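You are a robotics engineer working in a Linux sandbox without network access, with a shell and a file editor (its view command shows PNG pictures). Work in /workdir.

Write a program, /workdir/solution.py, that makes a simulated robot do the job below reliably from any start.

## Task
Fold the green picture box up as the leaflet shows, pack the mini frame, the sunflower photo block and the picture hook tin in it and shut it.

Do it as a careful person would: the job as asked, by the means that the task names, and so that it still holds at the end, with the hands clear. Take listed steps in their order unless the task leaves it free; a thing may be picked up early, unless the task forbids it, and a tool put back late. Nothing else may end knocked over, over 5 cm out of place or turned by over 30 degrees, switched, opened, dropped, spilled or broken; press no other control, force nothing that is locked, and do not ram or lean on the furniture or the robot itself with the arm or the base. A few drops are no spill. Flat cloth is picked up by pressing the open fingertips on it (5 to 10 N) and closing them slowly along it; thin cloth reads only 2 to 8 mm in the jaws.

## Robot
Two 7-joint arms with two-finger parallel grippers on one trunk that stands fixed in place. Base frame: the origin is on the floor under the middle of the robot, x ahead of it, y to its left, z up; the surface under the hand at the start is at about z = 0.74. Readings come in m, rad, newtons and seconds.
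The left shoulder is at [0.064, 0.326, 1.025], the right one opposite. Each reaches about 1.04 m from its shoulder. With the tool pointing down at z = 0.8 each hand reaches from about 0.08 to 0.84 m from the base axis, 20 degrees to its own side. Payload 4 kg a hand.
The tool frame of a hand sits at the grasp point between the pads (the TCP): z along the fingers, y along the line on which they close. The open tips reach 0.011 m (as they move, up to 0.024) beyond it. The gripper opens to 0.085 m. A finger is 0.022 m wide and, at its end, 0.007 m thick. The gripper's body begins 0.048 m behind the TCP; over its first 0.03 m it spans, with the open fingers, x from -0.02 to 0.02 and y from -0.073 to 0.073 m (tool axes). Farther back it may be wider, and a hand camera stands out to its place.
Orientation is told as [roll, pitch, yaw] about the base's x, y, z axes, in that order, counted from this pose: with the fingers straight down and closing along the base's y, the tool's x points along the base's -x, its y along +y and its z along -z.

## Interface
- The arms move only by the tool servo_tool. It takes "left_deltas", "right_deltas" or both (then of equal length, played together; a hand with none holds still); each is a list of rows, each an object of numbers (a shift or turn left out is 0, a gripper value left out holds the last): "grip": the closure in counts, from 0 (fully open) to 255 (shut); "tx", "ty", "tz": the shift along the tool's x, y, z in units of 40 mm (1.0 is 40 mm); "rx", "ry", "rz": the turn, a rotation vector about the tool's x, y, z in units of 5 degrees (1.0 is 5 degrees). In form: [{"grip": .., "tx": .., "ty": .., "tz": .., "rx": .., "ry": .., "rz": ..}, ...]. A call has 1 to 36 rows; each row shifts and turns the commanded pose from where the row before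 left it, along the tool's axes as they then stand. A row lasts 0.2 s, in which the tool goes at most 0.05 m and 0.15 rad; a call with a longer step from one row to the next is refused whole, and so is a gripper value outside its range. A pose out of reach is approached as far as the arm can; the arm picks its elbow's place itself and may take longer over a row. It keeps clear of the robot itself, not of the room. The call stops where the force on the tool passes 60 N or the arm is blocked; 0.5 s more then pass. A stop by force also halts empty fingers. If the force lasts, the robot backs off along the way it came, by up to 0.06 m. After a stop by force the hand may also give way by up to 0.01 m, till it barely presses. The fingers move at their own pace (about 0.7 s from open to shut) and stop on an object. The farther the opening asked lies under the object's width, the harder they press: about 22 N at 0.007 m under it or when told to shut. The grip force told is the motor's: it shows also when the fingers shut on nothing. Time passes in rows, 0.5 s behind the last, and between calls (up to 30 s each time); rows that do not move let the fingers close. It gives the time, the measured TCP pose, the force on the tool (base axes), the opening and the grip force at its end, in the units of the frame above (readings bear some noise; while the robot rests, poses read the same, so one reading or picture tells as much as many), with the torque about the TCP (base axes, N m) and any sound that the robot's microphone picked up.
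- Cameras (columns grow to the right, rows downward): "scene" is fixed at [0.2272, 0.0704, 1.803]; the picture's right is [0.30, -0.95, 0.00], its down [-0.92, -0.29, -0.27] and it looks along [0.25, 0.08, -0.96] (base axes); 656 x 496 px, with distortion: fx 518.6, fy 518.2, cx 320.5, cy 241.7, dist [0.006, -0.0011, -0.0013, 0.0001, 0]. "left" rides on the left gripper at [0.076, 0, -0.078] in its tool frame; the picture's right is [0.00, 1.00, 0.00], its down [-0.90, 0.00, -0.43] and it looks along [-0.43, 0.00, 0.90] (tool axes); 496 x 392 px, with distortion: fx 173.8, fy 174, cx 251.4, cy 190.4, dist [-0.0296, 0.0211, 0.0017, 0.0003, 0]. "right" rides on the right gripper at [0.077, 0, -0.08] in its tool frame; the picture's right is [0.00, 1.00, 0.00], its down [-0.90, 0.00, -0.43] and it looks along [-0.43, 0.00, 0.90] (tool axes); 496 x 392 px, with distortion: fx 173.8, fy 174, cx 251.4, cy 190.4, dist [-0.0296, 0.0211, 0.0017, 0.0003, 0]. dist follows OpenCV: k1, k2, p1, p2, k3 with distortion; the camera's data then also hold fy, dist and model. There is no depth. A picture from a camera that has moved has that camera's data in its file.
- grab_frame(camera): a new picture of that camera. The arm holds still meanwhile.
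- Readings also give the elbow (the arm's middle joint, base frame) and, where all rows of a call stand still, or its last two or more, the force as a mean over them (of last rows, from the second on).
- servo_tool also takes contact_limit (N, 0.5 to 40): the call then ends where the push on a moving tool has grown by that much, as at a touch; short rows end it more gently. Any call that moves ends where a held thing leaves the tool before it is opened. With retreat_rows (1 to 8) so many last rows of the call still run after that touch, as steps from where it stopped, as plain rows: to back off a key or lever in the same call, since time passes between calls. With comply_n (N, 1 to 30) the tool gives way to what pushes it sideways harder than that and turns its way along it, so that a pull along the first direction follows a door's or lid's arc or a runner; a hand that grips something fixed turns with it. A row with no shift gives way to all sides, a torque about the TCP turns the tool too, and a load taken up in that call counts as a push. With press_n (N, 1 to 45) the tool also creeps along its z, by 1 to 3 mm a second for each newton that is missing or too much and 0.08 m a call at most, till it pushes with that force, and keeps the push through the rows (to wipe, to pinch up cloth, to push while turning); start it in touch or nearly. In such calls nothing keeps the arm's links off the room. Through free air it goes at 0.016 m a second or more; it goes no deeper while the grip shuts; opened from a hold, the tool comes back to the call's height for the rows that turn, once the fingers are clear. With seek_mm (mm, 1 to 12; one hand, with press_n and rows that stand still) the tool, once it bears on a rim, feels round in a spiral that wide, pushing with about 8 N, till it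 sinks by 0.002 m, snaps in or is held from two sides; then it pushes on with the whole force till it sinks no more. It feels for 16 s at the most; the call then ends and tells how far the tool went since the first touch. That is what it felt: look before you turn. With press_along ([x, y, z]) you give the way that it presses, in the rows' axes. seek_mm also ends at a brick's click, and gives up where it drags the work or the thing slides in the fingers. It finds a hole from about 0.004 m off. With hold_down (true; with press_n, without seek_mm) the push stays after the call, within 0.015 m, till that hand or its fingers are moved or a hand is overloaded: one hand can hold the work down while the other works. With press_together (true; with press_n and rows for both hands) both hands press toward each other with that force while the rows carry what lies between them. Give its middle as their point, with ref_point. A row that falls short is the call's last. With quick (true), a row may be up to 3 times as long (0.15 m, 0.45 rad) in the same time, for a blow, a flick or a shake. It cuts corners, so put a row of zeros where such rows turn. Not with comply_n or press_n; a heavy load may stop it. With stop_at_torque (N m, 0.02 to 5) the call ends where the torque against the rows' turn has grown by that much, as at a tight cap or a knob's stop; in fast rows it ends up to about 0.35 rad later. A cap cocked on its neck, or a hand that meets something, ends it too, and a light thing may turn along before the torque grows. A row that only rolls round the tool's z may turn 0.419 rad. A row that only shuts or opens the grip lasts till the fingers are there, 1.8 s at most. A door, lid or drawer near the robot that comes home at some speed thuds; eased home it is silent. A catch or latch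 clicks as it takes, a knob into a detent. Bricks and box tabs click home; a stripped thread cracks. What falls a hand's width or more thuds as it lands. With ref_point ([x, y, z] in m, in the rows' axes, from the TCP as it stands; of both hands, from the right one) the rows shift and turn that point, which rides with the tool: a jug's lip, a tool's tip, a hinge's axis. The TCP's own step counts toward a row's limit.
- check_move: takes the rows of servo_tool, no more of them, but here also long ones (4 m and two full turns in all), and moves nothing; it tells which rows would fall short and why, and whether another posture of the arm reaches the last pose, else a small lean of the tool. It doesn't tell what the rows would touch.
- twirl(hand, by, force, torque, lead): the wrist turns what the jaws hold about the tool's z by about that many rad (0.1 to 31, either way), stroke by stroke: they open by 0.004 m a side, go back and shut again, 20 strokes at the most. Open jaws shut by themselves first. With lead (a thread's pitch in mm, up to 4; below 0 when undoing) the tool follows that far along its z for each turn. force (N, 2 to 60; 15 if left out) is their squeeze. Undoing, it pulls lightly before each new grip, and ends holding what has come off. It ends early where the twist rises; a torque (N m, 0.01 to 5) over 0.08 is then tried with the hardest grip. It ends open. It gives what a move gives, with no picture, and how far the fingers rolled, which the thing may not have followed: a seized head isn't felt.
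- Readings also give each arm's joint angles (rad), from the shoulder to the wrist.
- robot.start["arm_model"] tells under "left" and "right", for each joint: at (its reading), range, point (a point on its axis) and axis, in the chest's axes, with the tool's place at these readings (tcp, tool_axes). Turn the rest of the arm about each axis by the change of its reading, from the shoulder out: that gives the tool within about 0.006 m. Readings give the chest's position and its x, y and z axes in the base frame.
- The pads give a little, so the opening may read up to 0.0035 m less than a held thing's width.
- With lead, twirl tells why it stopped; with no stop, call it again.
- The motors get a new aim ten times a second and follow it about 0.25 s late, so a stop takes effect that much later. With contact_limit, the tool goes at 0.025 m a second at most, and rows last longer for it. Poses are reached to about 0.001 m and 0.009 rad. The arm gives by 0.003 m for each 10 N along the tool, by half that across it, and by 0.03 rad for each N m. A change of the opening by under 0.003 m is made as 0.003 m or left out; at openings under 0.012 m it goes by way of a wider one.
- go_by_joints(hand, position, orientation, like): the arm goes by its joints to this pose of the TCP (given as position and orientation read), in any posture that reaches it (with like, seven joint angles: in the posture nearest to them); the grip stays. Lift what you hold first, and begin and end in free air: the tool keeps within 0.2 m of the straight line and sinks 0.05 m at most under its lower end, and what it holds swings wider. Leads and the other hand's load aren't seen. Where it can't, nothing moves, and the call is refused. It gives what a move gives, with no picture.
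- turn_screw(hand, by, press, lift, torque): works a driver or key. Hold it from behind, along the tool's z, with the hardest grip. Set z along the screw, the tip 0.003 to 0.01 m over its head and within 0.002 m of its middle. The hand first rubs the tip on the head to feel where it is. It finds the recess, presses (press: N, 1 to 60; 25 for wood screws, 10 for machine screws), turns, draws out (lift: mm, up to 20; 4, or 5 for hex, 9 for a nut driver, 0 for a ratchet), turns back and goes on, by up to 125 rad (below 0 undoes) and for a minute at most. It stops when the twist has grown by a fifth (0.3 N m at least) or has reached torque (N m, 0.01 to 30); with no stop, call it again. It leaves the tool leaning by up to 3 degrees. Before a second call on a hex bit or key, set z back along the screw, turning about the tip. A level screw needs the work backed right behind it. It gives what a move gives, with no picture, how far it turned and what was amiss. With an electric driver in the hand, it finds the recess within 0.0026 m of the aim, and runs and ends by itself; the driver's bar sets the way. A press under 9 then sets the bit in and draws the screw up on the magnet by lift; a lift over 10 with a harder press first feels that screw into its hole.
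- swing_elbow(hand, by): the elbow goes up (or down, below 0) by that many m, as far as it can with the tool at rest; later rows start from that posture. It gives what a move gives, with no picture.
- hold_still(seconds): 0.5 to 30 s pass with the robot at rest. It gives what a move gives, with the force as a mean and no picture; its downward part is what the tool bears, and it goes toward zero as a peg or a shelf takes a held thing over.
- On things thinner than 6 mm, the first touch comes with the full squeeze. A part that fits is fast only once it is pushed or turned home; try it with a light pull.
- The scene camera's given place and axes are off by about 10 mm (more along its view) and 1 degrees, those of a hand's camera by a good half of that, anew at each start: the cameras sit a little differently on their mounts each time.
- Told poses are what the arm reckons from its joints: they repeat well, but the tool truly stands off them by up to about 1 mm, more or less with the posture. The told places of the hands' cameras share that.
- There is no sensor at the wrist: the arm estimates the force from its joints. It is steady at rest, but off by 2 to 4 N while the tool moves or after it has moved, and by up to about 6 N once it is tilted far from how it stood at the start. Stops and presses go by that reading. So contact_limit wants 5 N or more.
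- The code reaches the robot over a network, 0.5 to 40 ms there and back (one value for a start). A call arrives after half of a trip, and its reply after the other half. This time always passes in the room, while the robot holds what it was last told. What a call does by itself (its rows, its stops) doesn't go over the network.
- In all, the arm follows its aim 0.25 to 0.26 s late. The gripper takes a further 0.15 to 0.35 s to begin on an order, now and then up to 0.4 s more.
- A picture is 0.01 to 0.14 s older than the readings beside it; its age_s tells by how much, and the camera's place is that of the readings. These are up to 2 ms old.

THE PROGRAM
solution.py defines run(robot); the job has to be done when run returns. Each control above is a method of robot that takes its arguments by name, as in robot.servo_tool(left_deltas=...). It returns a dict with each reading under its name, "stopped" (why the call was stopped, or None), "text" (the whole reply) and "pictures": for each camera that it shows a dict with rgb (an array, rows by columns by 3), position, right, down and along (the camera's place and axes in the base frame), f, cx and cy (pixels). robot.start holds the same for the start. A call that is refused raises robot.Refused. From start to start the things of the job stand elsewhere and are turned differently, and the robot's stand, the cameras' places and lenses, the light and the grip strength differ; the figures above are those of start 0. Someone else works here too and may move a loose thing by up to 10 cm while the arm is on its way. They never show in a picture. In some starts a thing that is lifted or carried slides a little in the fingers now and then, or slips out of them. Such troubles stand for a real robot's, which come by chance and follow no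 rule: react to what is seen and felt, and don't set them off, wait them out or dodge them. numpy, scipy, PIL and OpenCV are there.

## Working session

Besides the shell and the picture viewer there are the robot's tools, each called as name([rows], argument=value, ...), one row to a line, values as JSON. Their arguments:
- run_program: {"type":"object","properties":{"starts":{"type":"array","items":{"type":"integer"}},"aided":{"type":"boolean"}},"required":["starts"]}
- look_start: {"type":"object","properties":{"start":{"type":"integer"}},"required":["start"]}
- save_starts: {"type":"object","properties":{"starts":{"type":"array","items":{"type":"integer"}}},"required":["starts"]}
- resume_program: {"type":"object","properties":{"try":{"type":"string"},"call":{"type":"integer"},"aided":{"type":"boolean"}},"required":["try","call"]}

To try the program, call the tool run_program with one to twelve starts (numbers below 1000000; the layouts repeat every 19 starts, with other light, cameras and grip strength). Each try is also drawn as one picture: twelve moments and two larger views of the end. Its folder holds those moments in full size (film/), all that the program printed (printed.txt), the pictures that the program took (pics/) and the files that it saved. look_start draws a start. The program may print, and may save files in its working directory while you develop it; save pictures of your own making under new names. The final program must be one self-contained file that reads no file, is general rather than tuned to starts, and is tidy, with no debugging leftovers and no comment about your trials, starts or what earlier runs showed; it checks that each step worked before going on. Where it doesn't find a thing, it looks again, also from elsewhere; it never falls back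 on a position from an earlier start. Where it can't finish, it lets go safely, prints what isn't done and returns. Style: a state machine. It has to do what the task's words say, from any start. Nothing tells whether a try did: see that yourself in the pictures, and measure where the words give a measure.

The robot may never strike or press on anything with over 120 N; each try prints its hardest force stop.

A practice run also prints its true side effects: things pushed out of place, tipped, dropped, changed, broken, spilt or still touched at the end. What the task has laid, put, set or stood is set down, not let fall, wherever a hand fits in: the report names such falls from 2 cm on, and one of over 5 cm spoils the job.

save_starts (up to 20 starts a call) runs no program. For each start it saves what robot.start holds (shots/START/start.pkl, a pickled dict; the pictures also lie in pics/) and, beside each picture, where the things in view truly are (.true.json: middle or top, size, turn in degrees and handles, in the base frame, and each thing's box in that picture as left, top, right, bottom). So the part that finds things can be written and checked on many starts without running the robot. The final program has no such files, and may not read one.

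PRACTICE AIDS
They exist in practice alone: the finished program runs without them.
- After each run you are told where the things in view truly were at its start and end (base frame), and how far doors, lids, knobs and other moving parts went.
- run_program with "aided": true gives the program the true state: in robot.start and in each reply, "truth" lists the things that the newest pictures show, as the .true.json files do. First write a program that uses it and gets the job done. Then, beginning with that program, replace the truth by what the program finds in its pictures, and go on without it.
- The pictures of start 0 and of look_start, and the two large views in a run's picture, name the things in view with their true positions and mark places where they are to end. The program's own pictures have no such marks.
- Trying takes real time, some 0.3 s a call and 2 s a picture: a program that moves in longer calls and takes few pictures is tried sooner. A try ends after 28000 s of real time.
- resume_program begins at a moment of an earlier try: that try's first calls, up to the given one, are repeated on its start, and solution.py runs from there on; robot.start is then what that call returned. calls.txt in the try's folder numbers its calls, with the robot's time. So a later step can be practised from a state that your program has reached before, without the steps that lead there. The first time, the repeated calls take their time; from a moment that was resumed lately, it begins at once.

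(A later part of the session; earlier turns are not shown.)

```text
truly, parts that move: green picture box back wall turns from 90 (shut) to 0 (open) degrees: -0 at the start, -0.2 to 90.5 on the way, 87.7 at the end; green picture box left back ear turns from 90 (shut) to 0 (open) degrees: 0 at the start, -27.9 to 154.4 on the way, 90.2 at the end; green picture box left front ear turns from 90 (shut) to 0 (open) degrees: -0 at the start, -27.9 to 147.5 on the way, 89.6 at the end; green picture box right back ear turns from 90 (shut) to 0 (open) degrees: 0 at the start, -23.9 to 152.3 on the way, 89.5 at the end; green picture box lid turns from 90 (shut) to 0 (open) degrees: 0 at the start, -0.3 to 93.4 on the way, 93.4 at the end; green picture box left side turns from 90 (shut) to 0 (open) degrees: 0 at the start, 0 to 146.3 on the way, 89.5 at the end; green picture box left lid wing turns from 90 (shut) to 0 (open) degrees: 0 at the start, -0.5 to 154.7 on the way, 91 at the end; green picture box right side turns from 90 (shut) to 0 (open) degrees: 0 at the start, 0 to 144.9 on the way, 89.5 at the end
The box is folded, packed and shut.

start 2010: the program ran to its end; ended at 838 s after 370 calls; force stops 0; side effects: gift frame was dropped, not set down; picture: runs/064_start2010/film.png
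truly, at the start (base frame, m): green picture box middle [0.53, 0.164, 0.741], turned 32.0 degrees; mini frame middle [0.499, -0.097, 0.748], turned 171.0 degrees; green picture box inside top [0.529, 0.166, 0.743], turned 32.0 degrees; sunflower photo block middle [0.733, -0.139, 0.748], turned 14.0 degrees; picture hook tin middle [0.594, -0.146, 0.748], turned -43.0 degrees; green picture box back wall middle [0.462, 0.273, 0.741], turned to -0.0 degrees (shut 90.0, open 0.0); green picture box left side middle [0.425, 0.099, 0.741], turned to 0.0 degrees (shut 90.0, open 0.0); green picture box right side middle [0.634, 0.229, 0.741], turned to 0.0 degrees (shut 90.0, open 0.0); green picture box left back ear middle [0.358, 0.207, 0.741], turned to 0.0 degrees (shut 90.0, open 0.0); green picture box right back ear middle [0.567, 0.337, 0.741], turned to 0.0 degrees (shut 90.0, open 0.0); mantel clock middle [0.7, -0.395, 0.809], turned -90.0 degrees; green picture box left front ear middle [0.493, -0.009, 0.741], turned to -0.0 degrees (shut 90.0, open 0.0); green picture box front wall middle [0.598, 0.055, 0.741], turned to -0.0 degrees (shut 90.0, open 0.0); green picture box lid middle [0.397, 0.377, 0.741], turned to -0.0 degrees (shut 90.0, open 0.0); green picture box wall top middle [0.613, 0.03, 0.741], turned to -0.0 degrees (shut 90.0, open 0.0); green picture box right front ear middle [0.702, 0.121, 0.741], turned to -0.0 degrees (shut 90.0, open 0.0)
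truly, at the end (base frame, m): green picture box middle [0.503, 0.143, 0.741], turned -10.0 degrees; mini frame middle [0.489, 0.117, 0.751], turned 83.0 degrees; green picture box inside top [0.503, 0.145, 0.743], turned -10.0 degrees; sunflower photo block middle [0.546, 0.176, 0.751], turned -10.0 degrees; picture hook tin middle [0.496, 0.11, 0.767], turned 117.0 degrees; green picture box lid flap middle [0.538, 0.344, 0.968], turned to 55.1 degrees (shut 90.0, open 0.0); green picture box left lid wing middle [0.441, 0.319, 0.871], turned to 93.2 degrees (shut 90.0, open 0.0); green picture box lid middle [0.534, 0.322, 0.86], turned to 36.9 degrees (shut 90.0, open 0.0); mantel clock middle [0.7, -0.395, 0.809], turned -90.0 degrees; winding key middle [0.75, -0.395, 0.818], turned to 0.0 degrees (shut 0.0, open 360.0); small spray bottle trigger middle [0.879, -0.391, 0.92], turned to -0.0 degrees (shut 0.0, open 20.0); green picture box right lid wing middle [0.62, 0.288, 0.871], turned to 93.4 degrees (shut 90.0, open 0.0); green picture box left back ear middle [0.453, 0.25, 0.768], turned to 92.0 degrees (shut 90.0, open 0.0); green picture box back wall middle [0.524, 0.265, 0.756], turned to 31.9 degrees (shut 90.0, open 0.0); green picture box left side middle [0.407, 0.16, 0.768], turned to 89.5 degrees (shut 90.0, open 0.0); felt buffing block middle [0.71, -0.53, 0.757], turned -10.0 degrees
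truly, parts that move: green picture box back wall turns from 90 (shut) to 0 (open) degrees: -0 at the start, -0.9 to 84.3 on the way, 31.9 at the end; green picture box left side turns from 90 (shut) to 0 (open) degrees: 0 at the start, 0 to 144.5 on the way, 89.5 at the end; green picture box right side turns from 90 (shut) to 0 (open) degrees: 0 at the start, 0 to 145.4 on the way, 89.5 at the end; green picture box left back ear turns from 90 (shut) to 0 (open) degrees: 0 at the start, -23 to 157.3 on the way, 92 at the end; green picture box right back ear turns from 90 (shut) to 0 (open) degrees: 0 at the start, -25.2 to 150 on the way, 87.5 at the end; green picture box left front ear turns from 90 (shut) to 0 (open) degrees: -0 at the start, -23 to 146.9 on the way, 89.6 at the end; green picture box front wall turns from 90 (shut) to 0 (open) degrees: -0 at the start, -0 to 93.1 on the way, 89.5 at the end; green picture box lid turns from 90 (shut) to 0 (open) degrees: -0 at the start, -0.2 to 84.2 on the way, 36.9 at the end
Could not lay them in the box: the mini frame is not in the jaws
Could not pick them up: the sunflower photo block is no longer there
Could not find the things to pack: none of them is to be seen
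Could not find the things to pack: none of them is to be seen
Could not find the things to pack: none of them is to be seen
Could not find the things to pack: none of them is to be seen
Could not find the things to pack: none of them is to be seen
Could not find the things to pack: none of them is to be seen
Not done: find the things to pack; pick them up; lay them in the box; make room for shutting the box; shut the lid.
Not packed: mini frame.

start 2000: the program ran to its end; ended at 769 s after 330 calls; force stops 0; side effects: none; picture: runs/064_start2000/film.png
truly, at the start (base frame, m): green picture box middle [0.647, 0.176, 0.741], turned 17.0 degrees; mini frame middle [0.537, -0.145, 0.748], turned 138.0 degrees; green picture box inside top [0.647, 0.177, 0.743], turned 17.0 degrees; sunflower photo block middle [0.647, -0.092, 0.748], turned 87.0 degrees; picture hook tin middle [0.75, -0.118, 0.748], turned -48.0 degrees; green picture box left back ear middle [0.492, 0.261, 0.741], turned to 0.0 degrees (shut 90.0, open 0.0); green picture box back wall middle [0.609, 0.298, 0.741], turned to -0.0 degrees (shut 90.0, open 0.0); green picture box left side middle [0.529, 0.139, 0.741], turned to 0.0 degrees (shut 90.0, open 0.0); green picture box left lid wing middle [0.464, 0.386, 0.741], turned to 0.0 degrees (shut 90.0, open 0.0); green picture box lid middle [0.573, 0.416, 0.741], turned to 0.0 degrees (shut 90.0, open 0.0); green picture box right back ear middle [0.727, 0.334, 0.741], turned to 0.0 degrees (shut 90.0, open 0.0); green picture box left front ear middle [0.567, 0.017, 0.741], turned to -0.0 degrees (shut 90.0, open 0.0); green picture box right side middle [0.765, 0.212, 0.741], turned to 0.0 degrees (shut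 90.0, open 0.0); green picture box right lid wing middle [0.68, 0.452, 0.741], turned to 0.0 degrees (shut 90.0, open 0.0); green picture box front wall middle [0.685, 0.053, 0.741], turned to -0.0 degrees (shut 90.0, open 0.0); green picture box lid flap middle [0.538, 0.529, 0.741], turned to 0.0 degrees (shut 90.0, open 0.0)
truly, at the end (base frame, m): green picture box wall top middle [0.617, 0.082, 0.795], turned to 90.2 degrees (shut 90.0, open 0.0); green picture box lid middle [0.595, 0.184, 0.792], turned to 92.7 degrees (shut 90.0, open 0.0); green picture box front wall middle [0.618, 0.078, 0.768], turned to 89.5 degrees (shut 90.0, open 0.0); green picture box inner wall middle [0.616, 0.085, 0.768], turned to 89.1 degrees (shut 90.0, open 0.0); green picture box lid flap middle [0.616, 0.089, 0.767], turned to 87.3 degrees (shut 90.0, open 0.0); green picture box back wall middle [0.574, 0.278, 0.768], turned to 88.8 degrees (shut 90.0, open 0.0); green picture box right front ear middle [0.683, 0.096, 0.768], turned to 89.6 degrees (shut 90.0, open 0.0); green picture box right lid wing middle [0.685, 0.201, 0.771], turned to 91.2 degrees (shut 90.0, open 0.0); green picture box left lid wing middle [0.506, 0.161, 0.771], turned to 90.1 degrees (shut 90.0, open 0.0); green picture box left side middle [0.501, 0.157, 0.768], turned to 89.5 degrees (shut 90.0, open 0.0); green picture box right side middle [0.69, 0.199, 0.768], turned to 89.4 degrees (shut 90.0, open 0.0); green picture box leaflet middle [0.987, 0.179, 0.873], turned -77.0 degrees; mantel clock middle [0.8, -0.345, 0.809], turned -90.0 degrees
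truly, parts that move: green picture box left back ear turns from 90 (shut) to 0 (open) degrees: 0 at the start, -27.9 to 154.9 on the way, 89.8 at the end; green picture box back wall turns from 90 (shut) to 0 (open) degrees: -0 at the start, -0.7 to 89.5 on the way, 88.8 at the end; green picture box left side turns from 90 (shut) to 0 (open) degrees: 0 at the start, 0 to 146.8 on the way, 89.5 at the end; green picture box left lid wing turns from 90 (shut) to 0 (open) degrees: 0 at the start, -0.6 to 153.9 on the way, 90.1 at the end; green picture box lid turns from 90 (shut) to 0 (open) degrees: 0 at the start, -0.2 to 92.7 on the way, 92.7 at the end; green picture box right back ear turns from 90 (shut) to 0 (open) degrees: 0 at the start, -19.1 to 150.3 on the way, 89.5 at the end; green picture box left front ear turns from 90 (shut) to 0 (open) degrees: -0 at the start, -27.9 to 147 on the way, 89.6 at the end; green picture box right side turns from 90 (shut) to 0 (open) degrees: 0 at the start, 0 to 143.2 on the way, 89.4 at the end
The box is folded, packed and shut.

start 2004: the program ran to its end; ended at 758 s after 330 calls; force stops 0; side effects: none; picture: runs/064_start2004/film.png
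truly, at the start (base frame, m): green picture box middle [0.442, 0.236, 0.741], turned -18.0 degrees; mini frame middle [0.641, -0.14, 0.748], turned -137.0 degrees; green picture box inside top [0.443, 0.238, 0.743], turned -18.0 degrees; sunflower photo block middle [0.386, -0.121, 0.748], turned 110.0 degrees; picture hook tin middle [0.474, -0.119, 0.748], turned 168.0 degrees; green picture box right side middle [0.559, 0.198, 0.741], turned to 0.0 degrees (shut 90.0, open 0.0); mantel clock middle [0.6, -0.345, 0.809], turned -90.0 degrees; green picture box leaflet middle [0.736, 0.175, 0.873], turned -86.0 degrees; green picture box back wall middle [0.483, 0.358, 0.741], turned to -0.0 degrees (shut 90.0, open 0.0); green picture box right back ear middle [0.599, 0.319, 0.741], turned to 0.0 degrees (shut 90.0, open 0.0); green picture box front wall middle [0.402, 0.115, 0.741], turned to -0.0 degrees (shut 90.0, open 0.0); green picture box right front ear middle [0.519, 0.077, 0.741], turned to -0.0 degrees (shut 90.0, open 0.0); green picture box wall top middle [0.392, 0.086, 0.741], turned to -0.0 degrees (shut 90.0, open 0.0); green picture box left side middle [0.326, 0.275, 0.741], turned to 0.0 degrees (shut 90.0, open 0.0); small spray bottle trigger middle [0.779, -0.341, 0.92], turned to -0.0 degrees (shut 0.0, open 20.0); green picture box inner wall middle [0.383, 0.059, 0.741], turned to 0.0 degrees (shut 90.0, open 0.0)
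truly, at the end (base frame, m): green picture box wall top middle [0.479, 0.038, 0.795], turned to 89.8 degrees (shut 90.0, open 0.0); green picture box lid middle [0.478, 0.142, 0.792], turned to 92.0 degrees (shut 90.0, open 0.0); green picture box front wall middle [0.479, 0.034, 0.768], turned to 89.5 degrees (shut 90.0, open 0.0); green picture box inner wall middle [0.479, 0.042, 0.768], turned to 89.4 degrees (shut 90.0, open 0.0); green picture box lid flap middle [0.479, 0.045, 0.768], turned to 88.1 degrees (shut 90.0, open 0.0); green picture box back wall middle [0.477, 0.238, 0.768], turned to 89.3 degrees (shut 90.0, open 0.0); green picture box right lid wing middle [0.569, 0.139, 0.771], turned to 92.2 degrees (shut 90.0, open 0.0); green picture box left lid wing middle [0.385, 0.138, 0.771], turned to 88.0 degrees (shut 90.0, open 0.0); green picture box right side middle [0.575, 0.137, 0.768], turned to 89.4 degrees (shut 90.0, open 0.0); green picture box left side middle [0.381, 0.136, 0.768], turned to 89.4 degrees (shut 90.0, open 0.0); green picture box leaflet middle [0.736, 0.175, 0.873], turned -86.0 degrees; mantel clock middle [0.6, -0.345, 0.809], turned -90.0 degrees; small spray bottle trigger middle [0.779, -0.341, 0.92], turned to -0.0 degrees (shut 0.0, open 20.0)
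truly, parts that move: green picture box right side turns from 90 (shut) to 0 (open) degrees: 0 at the start, 0 to 142.7 on the way, 89.4 at the end; green picture box back wall turns from 90 (shut) to 0 (open) degrees: -0 at the start, -1.2 to 90.5 on the way, 89.3 at the end; green picture box right back ear turns from 90 (shut) to 0 (open) degrees: 0 at the start, -18 to 155.5 on the way, 89.6 at the end; green picture box front wall turns from 90 (shut) to 0 (open) degrees: -0 at the start, -0 to 92.7 on the way, 89.5 at the end; green picture box right front ear turns from 90 (shut) to 0 (open) degrees: -0 at the start, -18 to 144 on the way, 89.6 at the end; green picture box wall top turns from 90 (shut) to 0 (open) degrees: -0 at the start, -0 to 93.8 on the way, 89.8 at the end; green picture box left side turns from 90 (shut) to 0 (open) degrees: 0 at the start, 0 to 146.7 on the way, 89.4 at the end; small spray bottle trigger turns from 0 (shut) to 20 (open) degrees: -0 at the start, -0 to -0 on the way, -0 at the end
The box is folded, packed and shut.

start 2009: the program ran to its end; ended at 747 s after 326 calls; force stops 0; side effects: none; picture: runs/064_start2009/film.png
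truly, at the start (base frame, m): green picture box middle [0.455, 0.093, 0.741], turned -18.0 degrees; mini frame middle [0.441, -0.227, 0.748], turned 90.0 degrees; green picture box inside top [0.455, 0.095, 0.743], turned -18.0 degrees; sunflower photo block middle [0.564, -0.21, 0.748], turned -175.0 degrees; picture hook tin middle [0.629, -0.077, 0.748], turned -111.0 degrees; green picture box back wall middle [0.494, 0.215, 0.741], turned to -0.0 degrees (shut 90.0, open 0.0); green picture box right back ear middle [0.611, 0.176, 0.741], turned to 0.0 degrees (shut 90.0, open 0.0); green picture box lid middle [0.532, 0.332, 0.741], turned to 0.0 degrees (shut 90.0, open 0.0); green picture box left back ear middle [0.377, 0.252, 0.741], turned to 0.0 degrees (shut 90.0, open 0.0); green picture box right side middle [0.572, 0.055, 0.741], turned to 0.0 degrees (shut 90.0, open 0.0); green picture box right lid wing middle [0.641, 0.3, 0.741], turned to 0.0 degrees (shut 90.0, open 0.0); green picture box left side middle [0.337, 0.131, 0.741], turned to 0.0 degrees (shut 90.0, open 0.0); green picture box leaflet middle [0.771, 0.215, 0.873], turned -102.0 degrees; green picture box left lid wing middle [0.426, 0.37, 0.741], turned to 0.0 degrees (shut 90.0, open 0.0); mantel clock middle [0.6, -0.395, 0.809], turned -90.0 degrees; green picture box front wall middle [0.415, -0.029, 0.741], turned to -0.0 degrees (shut 90.0, open 0.0)
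truly, at the end (base frame, m): green picture box wall top middle [0.398, -0.004, 0.795], turned to 90.4 degrees (shut 90.0, open 0.0); green picture box lid middle [0.422, 0.099, 0.792], turned to 93.0 degrees (shut 90.0, open 0.0); green picture box front wall middle [0.397, -0.007, 0.768], turned to 89.5 degrees (shut 90.0, open 0.0); green picture box inner wall middle [0.399, 0.0, 0.768], turned to 88.9 degrees (shut 90.0, open 0.0); green picture box lid flap middle [0.4, 0.004, 0.768], turned to 86.7 degrees (shut 90.0, open 0.0); green picture box back wall middle [0.443, 0.192, 0.768], turned to 88.2 degrees (shut 90.0, open 0.0); green picture box right front ear middle [0.464, -0.019, 0.768], turned to 89.6 degrees (shut 90.0, open 0.0); green picture box right lid wing middle [0.51, 0.075, 0.771], turned to 90.8 degrees (shut 90.0, open 0.0); green picture box left lid wing middle [0.331, 0.117, 0.771], turned to 89.2 degrees (shut 90.0, open 0.0); green picture box right side middle [0.514, 0.071, 0.768], turned to 89.4 degrees (shut 90.0, open 0.0); green picture box left side middle [0.326, 0.114, 0.768], turned to 89.4 degrees (shut 90.0, open 0.0); green picture box leaflet middle [0.771, 0.215, 0.873], turned -102.0 degrees; mantel clock middle [0.6, -0.395, 0.809], turned -90.0 degrees
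truly, parts that move: green picture box back wall turns from 90 (shut) to 0 (open) degrees: -0 at the start, -0.4 to 88.7 on the way, 88.2 at the end; green picture box right back ear turns from 90 (shut) to 0 (open) degrees: 0 at the start, -19.7 to 154.1 on the way, 89.5 at the end; green picture box lid turns from 90 (shut) to 0 (open) degrees: 0 at the start, -0.2 to 93 on the way, 93 at the end; green picture box left back ear turns from 90 (shut) to 0 (open) degrees: 0 at the start, -26.6 to 154.4 on the way, 89.5 at the end; green picture box right side turns from 90 (shut) to 0 (open) degrees: 0 at the start, 0 to 143.4 on the way, 89.4 at the end; green picture box right lid wing turns from 90 (shut) to 0 (open) degrees: 0 at the start, -0.1 to 154.9 on the way, 90.8 at the end; green picture box left side turns from 90 (shut) to 0 (open) degrees: 0 at the start, 0 to 145.8 on the way, 89.4 at the end; green picture box left lid wing turns from 90 (shut) to 0 (open) degrees: 0 at the start, -0.3 to 156.5 on the way, 89.2 at the end
The box is folded, packed and shut.

start 1997: the program ran to its end; ended at 775 s after 341 calls; force stops 0; side effects: none; picture: runs/064_start1997/film.png
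truly, at the start (base frame, m): green picture box middle [0.461, 0.18, 0.741], turned 14.0 degrees; mini frame middle [0.658, -0.119, 0.748], turned 80.0 degrees; green picture box inside top [0.461, 0.182, 0.743], turned 14.0 degrees; sunflower photo block middle [0.352, -0.155, 0.748], turned -65.0 degrees; picture hook tin middle [0.366, -0.056, 0.748], turned -59.0 degrees; green picture box back wall middle [0.43, 0.304, 0.741], turned to -0.0 degrees (shut 90.0, open 0.0); green picture box right back ear middle [0.55, 0.334, 0.741], turned to 0.0 degrees (shut 90.0, open 0.0); green picture box inner wall middle [0.507, -0.002, 0.741], turned to -0.0 degrees (shut 90.0, open 0.0); green picture box lid middle [0.4, 0.424, 0.741], turned to 0.0 degrees (shut 90.0, open 0.0); green picture box left back ear middle [0.311, 0.274, 0.741], turned to 0.0 degrees (shut 90.0, open 0.0); green picture box right side middle [0.581, 0.21, 0.741], turned to 0.0 degrees (shut 90.0, open 0.0); green picture box left front ear middle [0.373, 0.026, 0.741], turned to -0.0 degrees (shut 90.0, open 0.0); green picture box wall top middle [0.5, 0.027, 0.741], turned to -0.0 degrees (shut 90.0, open 0.0); green picture box right lid wing middle [0.509, 0.455, 0.741], turned to 0.0 degrees (shut 90.0, open 0.0); green picture box left side middle [0.342, 0.15, 0.741], turned to 0.0 degrees (shut 90.0, open 0.0); green picture box front wall middle [0.493, 0.056, 0.741], turned to -0.0 degrees (shut 90.0, open 0.0)
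truly, at the end (base frame, m): green picture box wall top middle [0.479, 0.036, 0.795], turned to 88.3 degrees (shut 90.0, open 0.0); green picture box lid middle [0.503, 0.138, 0.792], turned to 93.7 degrees (shut 90.0, open 0.0); green picture box front wall middle [0.478, 0.032, 0.768], turned to 89.5 degrees (shut 90.0, open 0.0); green picture box inner wall middle [0.48, 0.039, 0.769], turned to 91.0 degrees (shut 90.0, open 0.0); green picture box lid flap middle [0.481, 0.044, 0.767], turned to 86.1 degrees (shut 90.0, open 0.0); green picture box back wall middle [0.525, 0.231, 0.768], turned to 88.0 degrees (shut 90.0, open 0.0); green picture box right lid wing middle [0.591, 0.114, 0.771], turned to 92.5 degrees (shut 90.0, open 0.0); green picture box left lid wing middle [0.413, 0.157, 0.771], turned to 89.6 degrees (shut 90.0, open 0.0); green picture box right side middle [0.596, 0.109, 0.768], turned to 89.5 degrees (shut 90.0, open 0.0); green picture box left side middle [0.408, 0.154, 0.768], turned to 89.5 degrees (shut 90.0, open 0.0); green picture box leaflet middle [0.903, 0.058, 0.873], turned -85.0 degrees; mantel clock middle [0.65, -0.395, 0.809], turned -90.0 degrees
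truly, parts that move: green picture box back wall turns from 90 (shut) to 0 (open) degrees: -0 at the start, -2.3 to 88.3 on the way, 88 at the end; green picture box right back ear turns from 90 (shut) to 0 (open) degrees: 0 at the start, -19.8 to 154.7 on the way, 89.5 at the end; green picture box inner wall turns from 90 (shut) to 0 (open) degrees: -0 at the start, -0 to 121.9 on the way, 91 at the end; green picture box lid turns from 90 (shut) to 0 (open) degrees: 0 at the start, -1.1 to 93.7 on the way, 93.7 at the end; green picture box left back ear turns from 90 (shut) to 0 (open) degrees: 0 at the start, -27.9 to 154.2 on the way, 89.5 at the end; green picture box right side turns from 90 (shut) to 0 (open) degrees: 0 at the start, 0 to 143.4 on the way, 89.5 at the end; green picture box left front ear turns from 90 (shut) to 0 (open) degrees: -0 at the start, -27.9 to 146.9 on the way, 89.6 at the end; green picture box wall top turns from 90 (shut) to 0 (open) degrees: -0 at the start, -0 to 93.6 on the way, 88.3 at the end
The box is folded, packed and shut.

start 2012: the program ran to its end; ended at 759 s after 328 calls; force stops 0; side effects: none; picture: runs/064_start2012/film.png
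truly, at the start (base frame, m): green picture box middle [0.591, 0.112, 0.741], turned -12.0 degrees; mini frame middle [0.476, -0.184, 0.748], turned -27.0 degrees; green picture box inside top [0.592, 0.114, 0.743], turned -12.0 degrees; sunflower photo block middle [0.765, -0.069, 0.748], turned -85.0 degrees; picture hook tin middle [0.647, -0.189, 0.748], turned -167.0 degrees; green picture box left side middle [0.471, 0.137, 0.741], turned to 0.0 degrees (shut 90.0, open 0.0); green picture box left back ear middle [0.496, 0.262, 0.741], turned to 0.0 degrees (shut 90.0, open 0.0); green picture box back wall middle [0.617, 0.238, 0.741], turned to -0.0 degrees (shut 90.0, open 0.0); green picture box inner wall middle [0.554, -0.072, 0.741], turned to 0.0 degrees (shut 90.0, open 0.0); green picture box wall top middle [0.56, -0.043, 0.741], turned to -0.0 degrees (shut 90.0, open 0.0); green picture box left front ear middle [0.445, 0.012, 0.741], turned to -0.0 degrees (shut 90.0, open 0.0); green picture box left lid wing middle [0.532, 0.384, 0.741], turned to 0.0 degrees (shut 90.0, open 0.0); green picture box front wall middle [0.566, -0.014, 0.741], turned to -0.0 degrees (shut 90.0, open 0.0); green picture box lid middle [0.642, 0.358, 0.741], turned to 0.0 degrees (shut 90.0, open 0.0); mantel clock middle [0.7, -0.395, 0.809], turned -90.0 degrees; green picture box right side middle [0.712, 0.088, 0.741], turned to 0.0 degrees (shut 90.0, open 0.0)
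truly, at the end (base frame, m): green picture box middle [0.506, 0.124, 0.741], turned -5.0 degrees; green picture box wall top middle [0.497, 0.026, 0.795], turned to 89.3 degrees (shut 90.0, open 0.0); green picture box lid middle [0.506, 0.13, 0.793], turned to 91.9 degrees (shut 90.0, open 0.0); green picture box front wall middle [0.496, 0.023, 0.768], turned to 89.5 degrees (shut 90.0, open 0.0); green picture box inner wall middle [0.497, 0.03, 0.768], turned to 90.1 degrees (shut 90.0, open 0.0); green picture box lid flap middle [0.497, 0.034, 0.769], turned to 87.9 degrees (shut 90.0, open 0.0); green picture box back wall middle [0.515, 0.226, 0.768], turned to 89.0 degrees (shut 90.0, open 0.0); green picture box right front ear middle [0.564, 0.02, 0.768], turned to 89.6 degrees (shut 90.0, open 0.0); green picture box left back ear middle [0.448, 0.229, 0.768], turned to 89.8 degrees (shut 90.0, open 0.0); green picture box right lid wing middle [0.597, 0.119, 0.772], turned to 93.1 degrees (shut 90.0, open 0.0); green picture box left lid wing middle [0.416, 0.135, 0.772], turned to 93.3 degrees (shut 90.0, open 0.0); green picture box right side middle [0.602, 0.115, 0.768], turned to 89.3 degrees (shut 90.0, open 0.0); green picture box left side middle [0.41, 0.133, 0.768], turned to 89.4 degrees (shut 90.0, open 0.0); mantel clock middle [0.7, -0.395, 0.809], turned -90.0 degrees
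truly, parts that move: green picture box left side turns from 90 (shut) to 0 (open) degrees: 0 at the start, 0 to 145.4 on the way, 89.4 at the end; green picture box left back ear turns from 90 (shut) to 0 (open) degrees: 0 at the start, -25.4 to 157.1 on the way, 89.8 at the end; green picture box back wall turns from 90 (shut) to 0 (open) degrees: -0 at the start, -0.2 to 90.2 on the way, 89 at the end; green picture box inner wall turns from 90 (shut) to 0 (open) degrees: 0 at the start, 0 to 121.5 on the way, 90.1 at the end; green picture box wall top turns from 90 (shut) to 0 (open) degrees: -0 at the start, -0 to 93.9 on the way, 89.3 at the end; green picture box left front ear turns from 90 (shut) to 0 (open) degrees: -0 at the start, -25.5 to 146.9 on the way, 89.6 at the end; green picture box left lid wing turns from 90 (shut) to 0 (open) degrees: 0 at the start, -0.7 to 158.9 on the way, 93.3 at the end; green picture box front wall turns from 90 (shut) to 0 (open) degrees: -0 at the start, -0 to 93.4 on the way, 89.5 at the end
The box is folded, packed and shut.

start 1996: the program ran to its end; ended at 790 s after 347 calls; force stops 0; side effects: none; picture: runs/064_start1996/film.png
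truly, at the start (base frame, m): green picture box middle [0.508, 0.149, 0.741], turned -6.0 degrees; mini frame middle [0.45, -0.227, 0.748], turned -40.0 degrees; green picture box inside top [0.508, 0.15, 0.743], turned -6.0 degrees; sunflower photo block middle [0.444, -0.121, 0.748], turned -107.0 degrees; picture hook tin middle [0.622, -0.161, 0.748], turned -15.0 degrees; green picture box back wall middle [0.521, 0.276, 0.741], turned to -0.0 degrees (shut 90.0, open 0.0); green picture box left back ear middle [0.398, 0.288, 0.741], turned to 0.0 degrees (shut 90.0, open 0.0); green picture box left side middle [0.385, 0.161, 0.741], turned to 0.0 degrees (shut 90.0, open 0.0); green picture box right back ear middle [0.643, 0.263, 0.741], turned to 0.0 degrees (shut 90.0, open 0.0); green picture box right side middle [0.63, 0.136, 0.741], turned to 0.0 degrees (shut 90.0, open 0.0); mantel clock middle [0.7, -0.395, 0.809], turned -90.0 degrees; green picture box lid middle [0.533, 0.399, 0.741], turned to 0.0 degrees (shut 90.0, open 0.0); green picture box inner wall middle [0.488, -0.038, 0.741], turned to 0.0 degrees (shut 90.0, open 0.0); green picture box front wall middle [0.494, 0.021, 0.741], turned to -0.0 degrees (shut 90.0, open 0.0); green picture box left lid wing middle [0.421, 0.414, 0.741], turned to 0.0 degrees (shut 90.0, open 0.0); green picture box wall top middle [0.491, -0.009, 0.741], turned to -0.0 degrees (shut 90.0, open 0.0)
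truly, at the end (base frame, m): green picture box middle [0.503, 0.119, 0.741], turned -8.0 degrees; green picture box wall top middle [0.49, 0.021, 0.795], turned to 90.1 degrees (shut 90.0, open 0.0); green picture box lid middle [0.504, 0.125, 0.793], turned to 92.6 degrees (shut 90.0, open 0.0); green picture box front wall middle [0.49, 0.018, 0.768], turned to 89.5 degrees (shut 90.0, open 0.0); green picture box inner wall middle [0.49, 0.025, 0.768], turned to 89.2 degrees (shut 90.0, open 0.0); green picture box lid flap middle [0.491, 0.029, 0.768], turned to 87.3 degrees (shut 90.0, open 0.0); green picture box back wall middle [0.517, 0.22, 0.768], turned to 88.6 degrees (shut 90.0, open 0.0); green picture box right front ear middle [0.557, 0.012, 0.768], turned to 89.6 degrees (shut 90.0, open 0.0); green picture box right lid wing middle [0.596, 0.109, 0.771], turned to 88.0 degrees (shut 90.0, open 0.0); green picture box left lid wing middle [0.414, 0.134, 0.771], turned to 94.3 degrees (shut 90.0, open 0.0); green picture box right side middle [0.599, 0.106, 0.768], turned to 89.4 degrees (shut 90.0, open 0.0); green picture box left side middle [0.407, 0.132, 0.768], turned to 89.4 degrees (shut 90.0, open 0.0); green picture box leaflet middle [0.878, 0.222, 0.873], turned -81.0 degrees; mantel clock middle [0.7, -0.395, 0.809], turned -90.0 degrees
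truly, parts that move: green picture box back wall turns from 90 (shut) to 0 (open) degrees: -0 at the start, -0.6 to 90.4 on the way, 88.6 at the end; green picture box left back ear turns from 90 (shut) to 0 (open) degrees: 0 at the start, -26 to 155 on the way, 89.9 at the end; green picture box left side turns from 90 (shut) to 0 (open) degrees: 0 at the start, 0 to 145.6 on the way, 89.4 at the end; green picture box right back ear turns from 90 (shut) to 0 (open) degrees: 0 at the start, -17.1 to 154.3 on the way, 89.5 at the end; green picture box right side turns from 90 (shut) to 0 (open) degrees: 0 at the start, 0 to 142.4 on the way, 89.4 at the end; green picture box lid turns from 90 (shut) to 0 (open) degrees: 0 at the start, -0.2 to 92.6 on the way, 92.6 at the end; green picture box inner wall turns from 90 (shut) to 0 (open) degrees: 0 at the start, 0 to 123 on the way, 89.2 at the end; green picture box front wall turns from 90 (shut) to 0 (open) degrees: -0 at the start, -0 to 93.6 on the way, 89.5 at the end
Could not fold the near side up: the near side stands at 0 degrees only
The box is folded, packed and shut.

start 2002: the program ran to its end; ended at 777 s after 332 calls; force stops 0; side effects: none; picture: runs/064_start2002/film.png
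truly, at the start (base frame, m): green picture box middle [0.503, 0.269, 0.741], turned 13.0 degrees; mini frame middle [0.482, -0.156, 0.748], turned 107.0 degrees; green picture box inside top [0.503, 0.271, 0.743], turned 13.0 degrees; sunflower photo block middle [0.694, -0.084, 0.748], turned 87.0 degrees; picture hook tin middle [0.554, -0.049, 0.748], turned 126.0 degrees; green picture box right side middle [0.623, 0.297, 0.741], turned to 0.0 degrees (shut 90.0, open 0.0); green picture box back wall middle [0.474, 0.394, 0.741], turned to -0.0 degrees (shut 90.0, open 0.0); green picture box right back ear middle [0.594, 0.421, 0.741], turned to 0.0 degrees (shut 90.0, open 0.0); green picture box front wall middle [0.532, 0.144, 0.741], turned to -0.0 degrees (shut 90.0, open 0.0); green picture box right front ear middle [0.652, 0.173, 0.741], turned to -0.0 degrees (shut 90.0, open 0.0); green picture box wall top middle [0.539, 0.115, 0.741], turned to -0.0 degrees (shut 90.0, open 0.0); green picture box left side middle [0.383, 0.241, 0.741], turned to 0.0 degrees (shut 90.0, open 0.0); green picture box inner wall middle [0.546, 0.087, 0.741], turned to -0.0 degrees (shut 90.0, open 0.0); green picture box left back ear middle [0.354, 0.365, 0.741], turned to 0.0 degrees (shut 90.0, open 0.0); green picture box left front ear middle [0.412, 0.117, 0.741], turned to -0.0 degrees (shut 90.0, open 0.0); green picture box lid middle [0.446, 0.514, 0.741], turned to -0.0 degrees (shut 90.0, open 0.0)
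truly, at the end (base frame, m): green picture box middle [0.508, 0.189, 0.741], turned -14.0 degrees; green picture box wall top middle [0.484, 0.094, 0.794], turned to 90.9 degrees (shut 90.0, open 0.0); green picture box lid middle [0.51, 0.195, 0.792], turned to 93.0 degrees (shut 90.0, open 0.0); green picture box front wall middle [0.483, 0.091, 0.768], turned to 89.5 degrees (shut 90.0, open 0.0); green picture box inner wall middle [0.485, 0.097, 0.768], turned to 88.4 degrees (shut 90.0, open 0.0); green picture box lid flap middle [0.486, 0.102, 0.767], turned to 86.9 degrees (shut 90.0, open 0.0); green picture box back wall middle [0.534, 0.288, 0.768], turned to 88.5 degrees (shut 90.0, open 0.0); green picture box right lid wing middle [0.598, 0.17, 0.771], turned to 90.4 degrees (shut 90.0, open 0.0); green picture box left lid wing middle [0.421, 0.215, 0.771], turned to 92.5 degrees (shut 90.0, open 0.0); green picture box right side middle [0.602, 0.165, 0.768], turned to 89.5 degrees (shut 90.0, open 0.0); green picture box left side middle [0.415, 0.213, 0.768], turned to 89.5 degrees (shut 90.0, open 0.0); green picture box leaflet middle [0.889, 0.274, 0.873], turned -76.0 degrees
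truly, parts that move: green picture box right side turns from 90 (shut) to 0 (open) degrees: 0 at the start, 0 to 143 on the way, 89.5 at the end; green picture box back wall turns from 90 (shut) to 0 (open) degrees: -0 at the start, -0.5 to 89.9 on the way, 88.5 at the end; green picture box right back ear turns from 90 (shut) to 0 (open) degrees: 0 at the start, -18.7 to 155.6 on the way, 89.5 at the end; green picture box front wall turns from 90 (shut) to 0 (open) degrees: -0 at the start, -0 to 93.3 on the way, 89.5 at the end; green picture box right front ear turns from 90 (shut) to 0 (open) degrees: -0 at the start, -18.7 to 146.3 on the way, 89.6 at the end; green picture box wall top turns from 90 (shut) to 0 (open) degrees: -0 at the start, -0 to 97.4 on the way, 90.9 at the end; green picture box left side turns from 90 (shut) to 0 (open) degrees: 0 at the start, 0 to 146.8 on the way, 89.5 at the end; green picture box inner wall turns from 90 (shut) to 0 (open) degrees: -0 at the start, -0 to 109.6 on the way, 88.4 at the end
The box is folded, packed and shut.

start 2008: the program ran to its end; ended at 774 s after 341 calls; force stops 0; side effects: none; picture: runs/064_start2008/film.png
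truly, at the start (base frame, m): green picture box middle [0.561, 0.14, 0.741], turned 21.0 degrees; mini frame middle [0.492, -0.173, 0.748], turned -128.0 degrees; green picture box inside top [0.56, 0.141, 0.743], turned 21.0 degrees; sunflower photo block middle [0.681, -0.121, 0.748], turned -176.0 degrees; picture hook tin middle [0.785, -0.135, 0.748], turned -40.0 degrees; green picture box left side middle [0.446, 0.096, 0.741], turned to 0.0 degrees (shut 90.0, open 0.0); green picture box back wall middle [0.515, 0.26, 0.741], turned to -0.0 degrees (shut 90.0, open 0.0); green picture box left back ear middle [0.401, 0.215, 0.741], turned to 0.0 degrees (shut 90.0, open 0.0); green picture box front wall middle [0.606, 0.02, 0.741], turned to -0.0 degrees (shut 90.0, open 0.0); green picture box right side middle [0.676, 0.183, 0.741], turned to 0.0 degrees (shut 90.0, open 0.0); green picture box left front ear middle [0.491, -0.023, 0.741], turned to -0.0 degrees (shut 90.0, open 0.0); green picture box right back ear middle [0.631, 0.302, 0.741], turned to 0.0 degrees (shut 90.0, open 0.0); green picture box wall top middle [0.617, -0.008, 0.741], turned to -0.0 degrees (shut 90.0, open 0.0); green picture box inner wall middle [0.627, -0.036, 0.741], turned to -0.0 degrees (shut 90.0, open 0.0); green picture box right front ear middle [0.721, 0.064, 0.741], turned to -0.0 degrees (shut 90.0, open 0.0); green picture box lid middle [0.472, 0.375, 0.741], turned to 0.0 degrees (shut 90.0, open 0.0)
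truly, at the end (base frame, m): green picture box wall top middle [0.527, 0.025, 0.794], turned to 90.8 degrees (shut 90.0, open 0.0); green picture box lid middle [0.525, 0.13, 0.792], turned to 92.9 degrees (shut 90.0, open 0.0); green picture box front wall middle [0.527, 0.022, 0.768], turned to 89.5 degrees (shut 90.0, open 0.0); green picture box inner wall middle [0.527, 0.029, 0.768], turned to 88.4 degrees (shut 90.0, open 0.0); green picture box lid flap middle [0.527, 0.033, 0.768], turned to 87.1 degrees (shut 90.0, open 0.0); green picture box back wall middle [0.524, 0.226, 0.768], turned to 88.5 degrees (shut 90.0, open 0.0); green picture box right front ear middle [0.594, 0.026, 0.768], turned to 89.6 degrees (shut 90.0, open 0.0); green picture box right lid wing middle [0.617, 0.128, 0.771], turned to 91.8 degrees (shut 90.0, open 0.0); green picture box left lid wing middle [0.434, 0.126, 0.771], turned to 91.9 degrees (shut 90.0, open 0.0); green picture box right side middle [0.622, 0.125, 0.768], turned to 89.4 degrees (shut 90.0, open 0.0); green picture box left side middle [0.429, 0.122, 0.768], turned to 89.5 degrees (shut 90.0, open 0.0); green picture box leaflet middle [0.921, 0.175, 0.873], turned -75.0 degrees
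truly, parts that move: green picture box left side turns from 90 (shut) to 0 (open) degrees: 0 at the start, 0 to 147.4 on the way, 89.5 at the end; green picture box back wall turns from 90 (shut) to 0 (open) degrees: -0 at the start, -0.3 to 90.5 on the way, 88.5 at the end; green picture box left back ear turns from 90 (shut) to 0 (open) degrees: 0 at the start, -30.1 to 153.9 on the way, 89.7 at the end; green picture box front wall turns from 90 (shut) to 0 (open) degrees: -0 at the start, -0 to 94 on the way, 89.5 at the end; green picture box right side turns from 90 (shut) to 0 (open) degrees: 0 at the start, 0 to 141.3 on the way, 89.4 at the end; green picture box left front ear turns from 90 (shut) to 0 (open) degrees: -0 at the start, -30.2 to 147 on the way, 89.6 at the end; green picture box right back ear turns from 90 (shut) to 0 (open) degrees: 0 at the start, -13.8 to 154.1 on the way, 89.5 at the end; green picture box wall top turns from 90 (shut) to 0 (open) degrees: -0 at the start, -0 to 94.2 on the way, 90.8 at the end
The box is folded, packed and shut.
```

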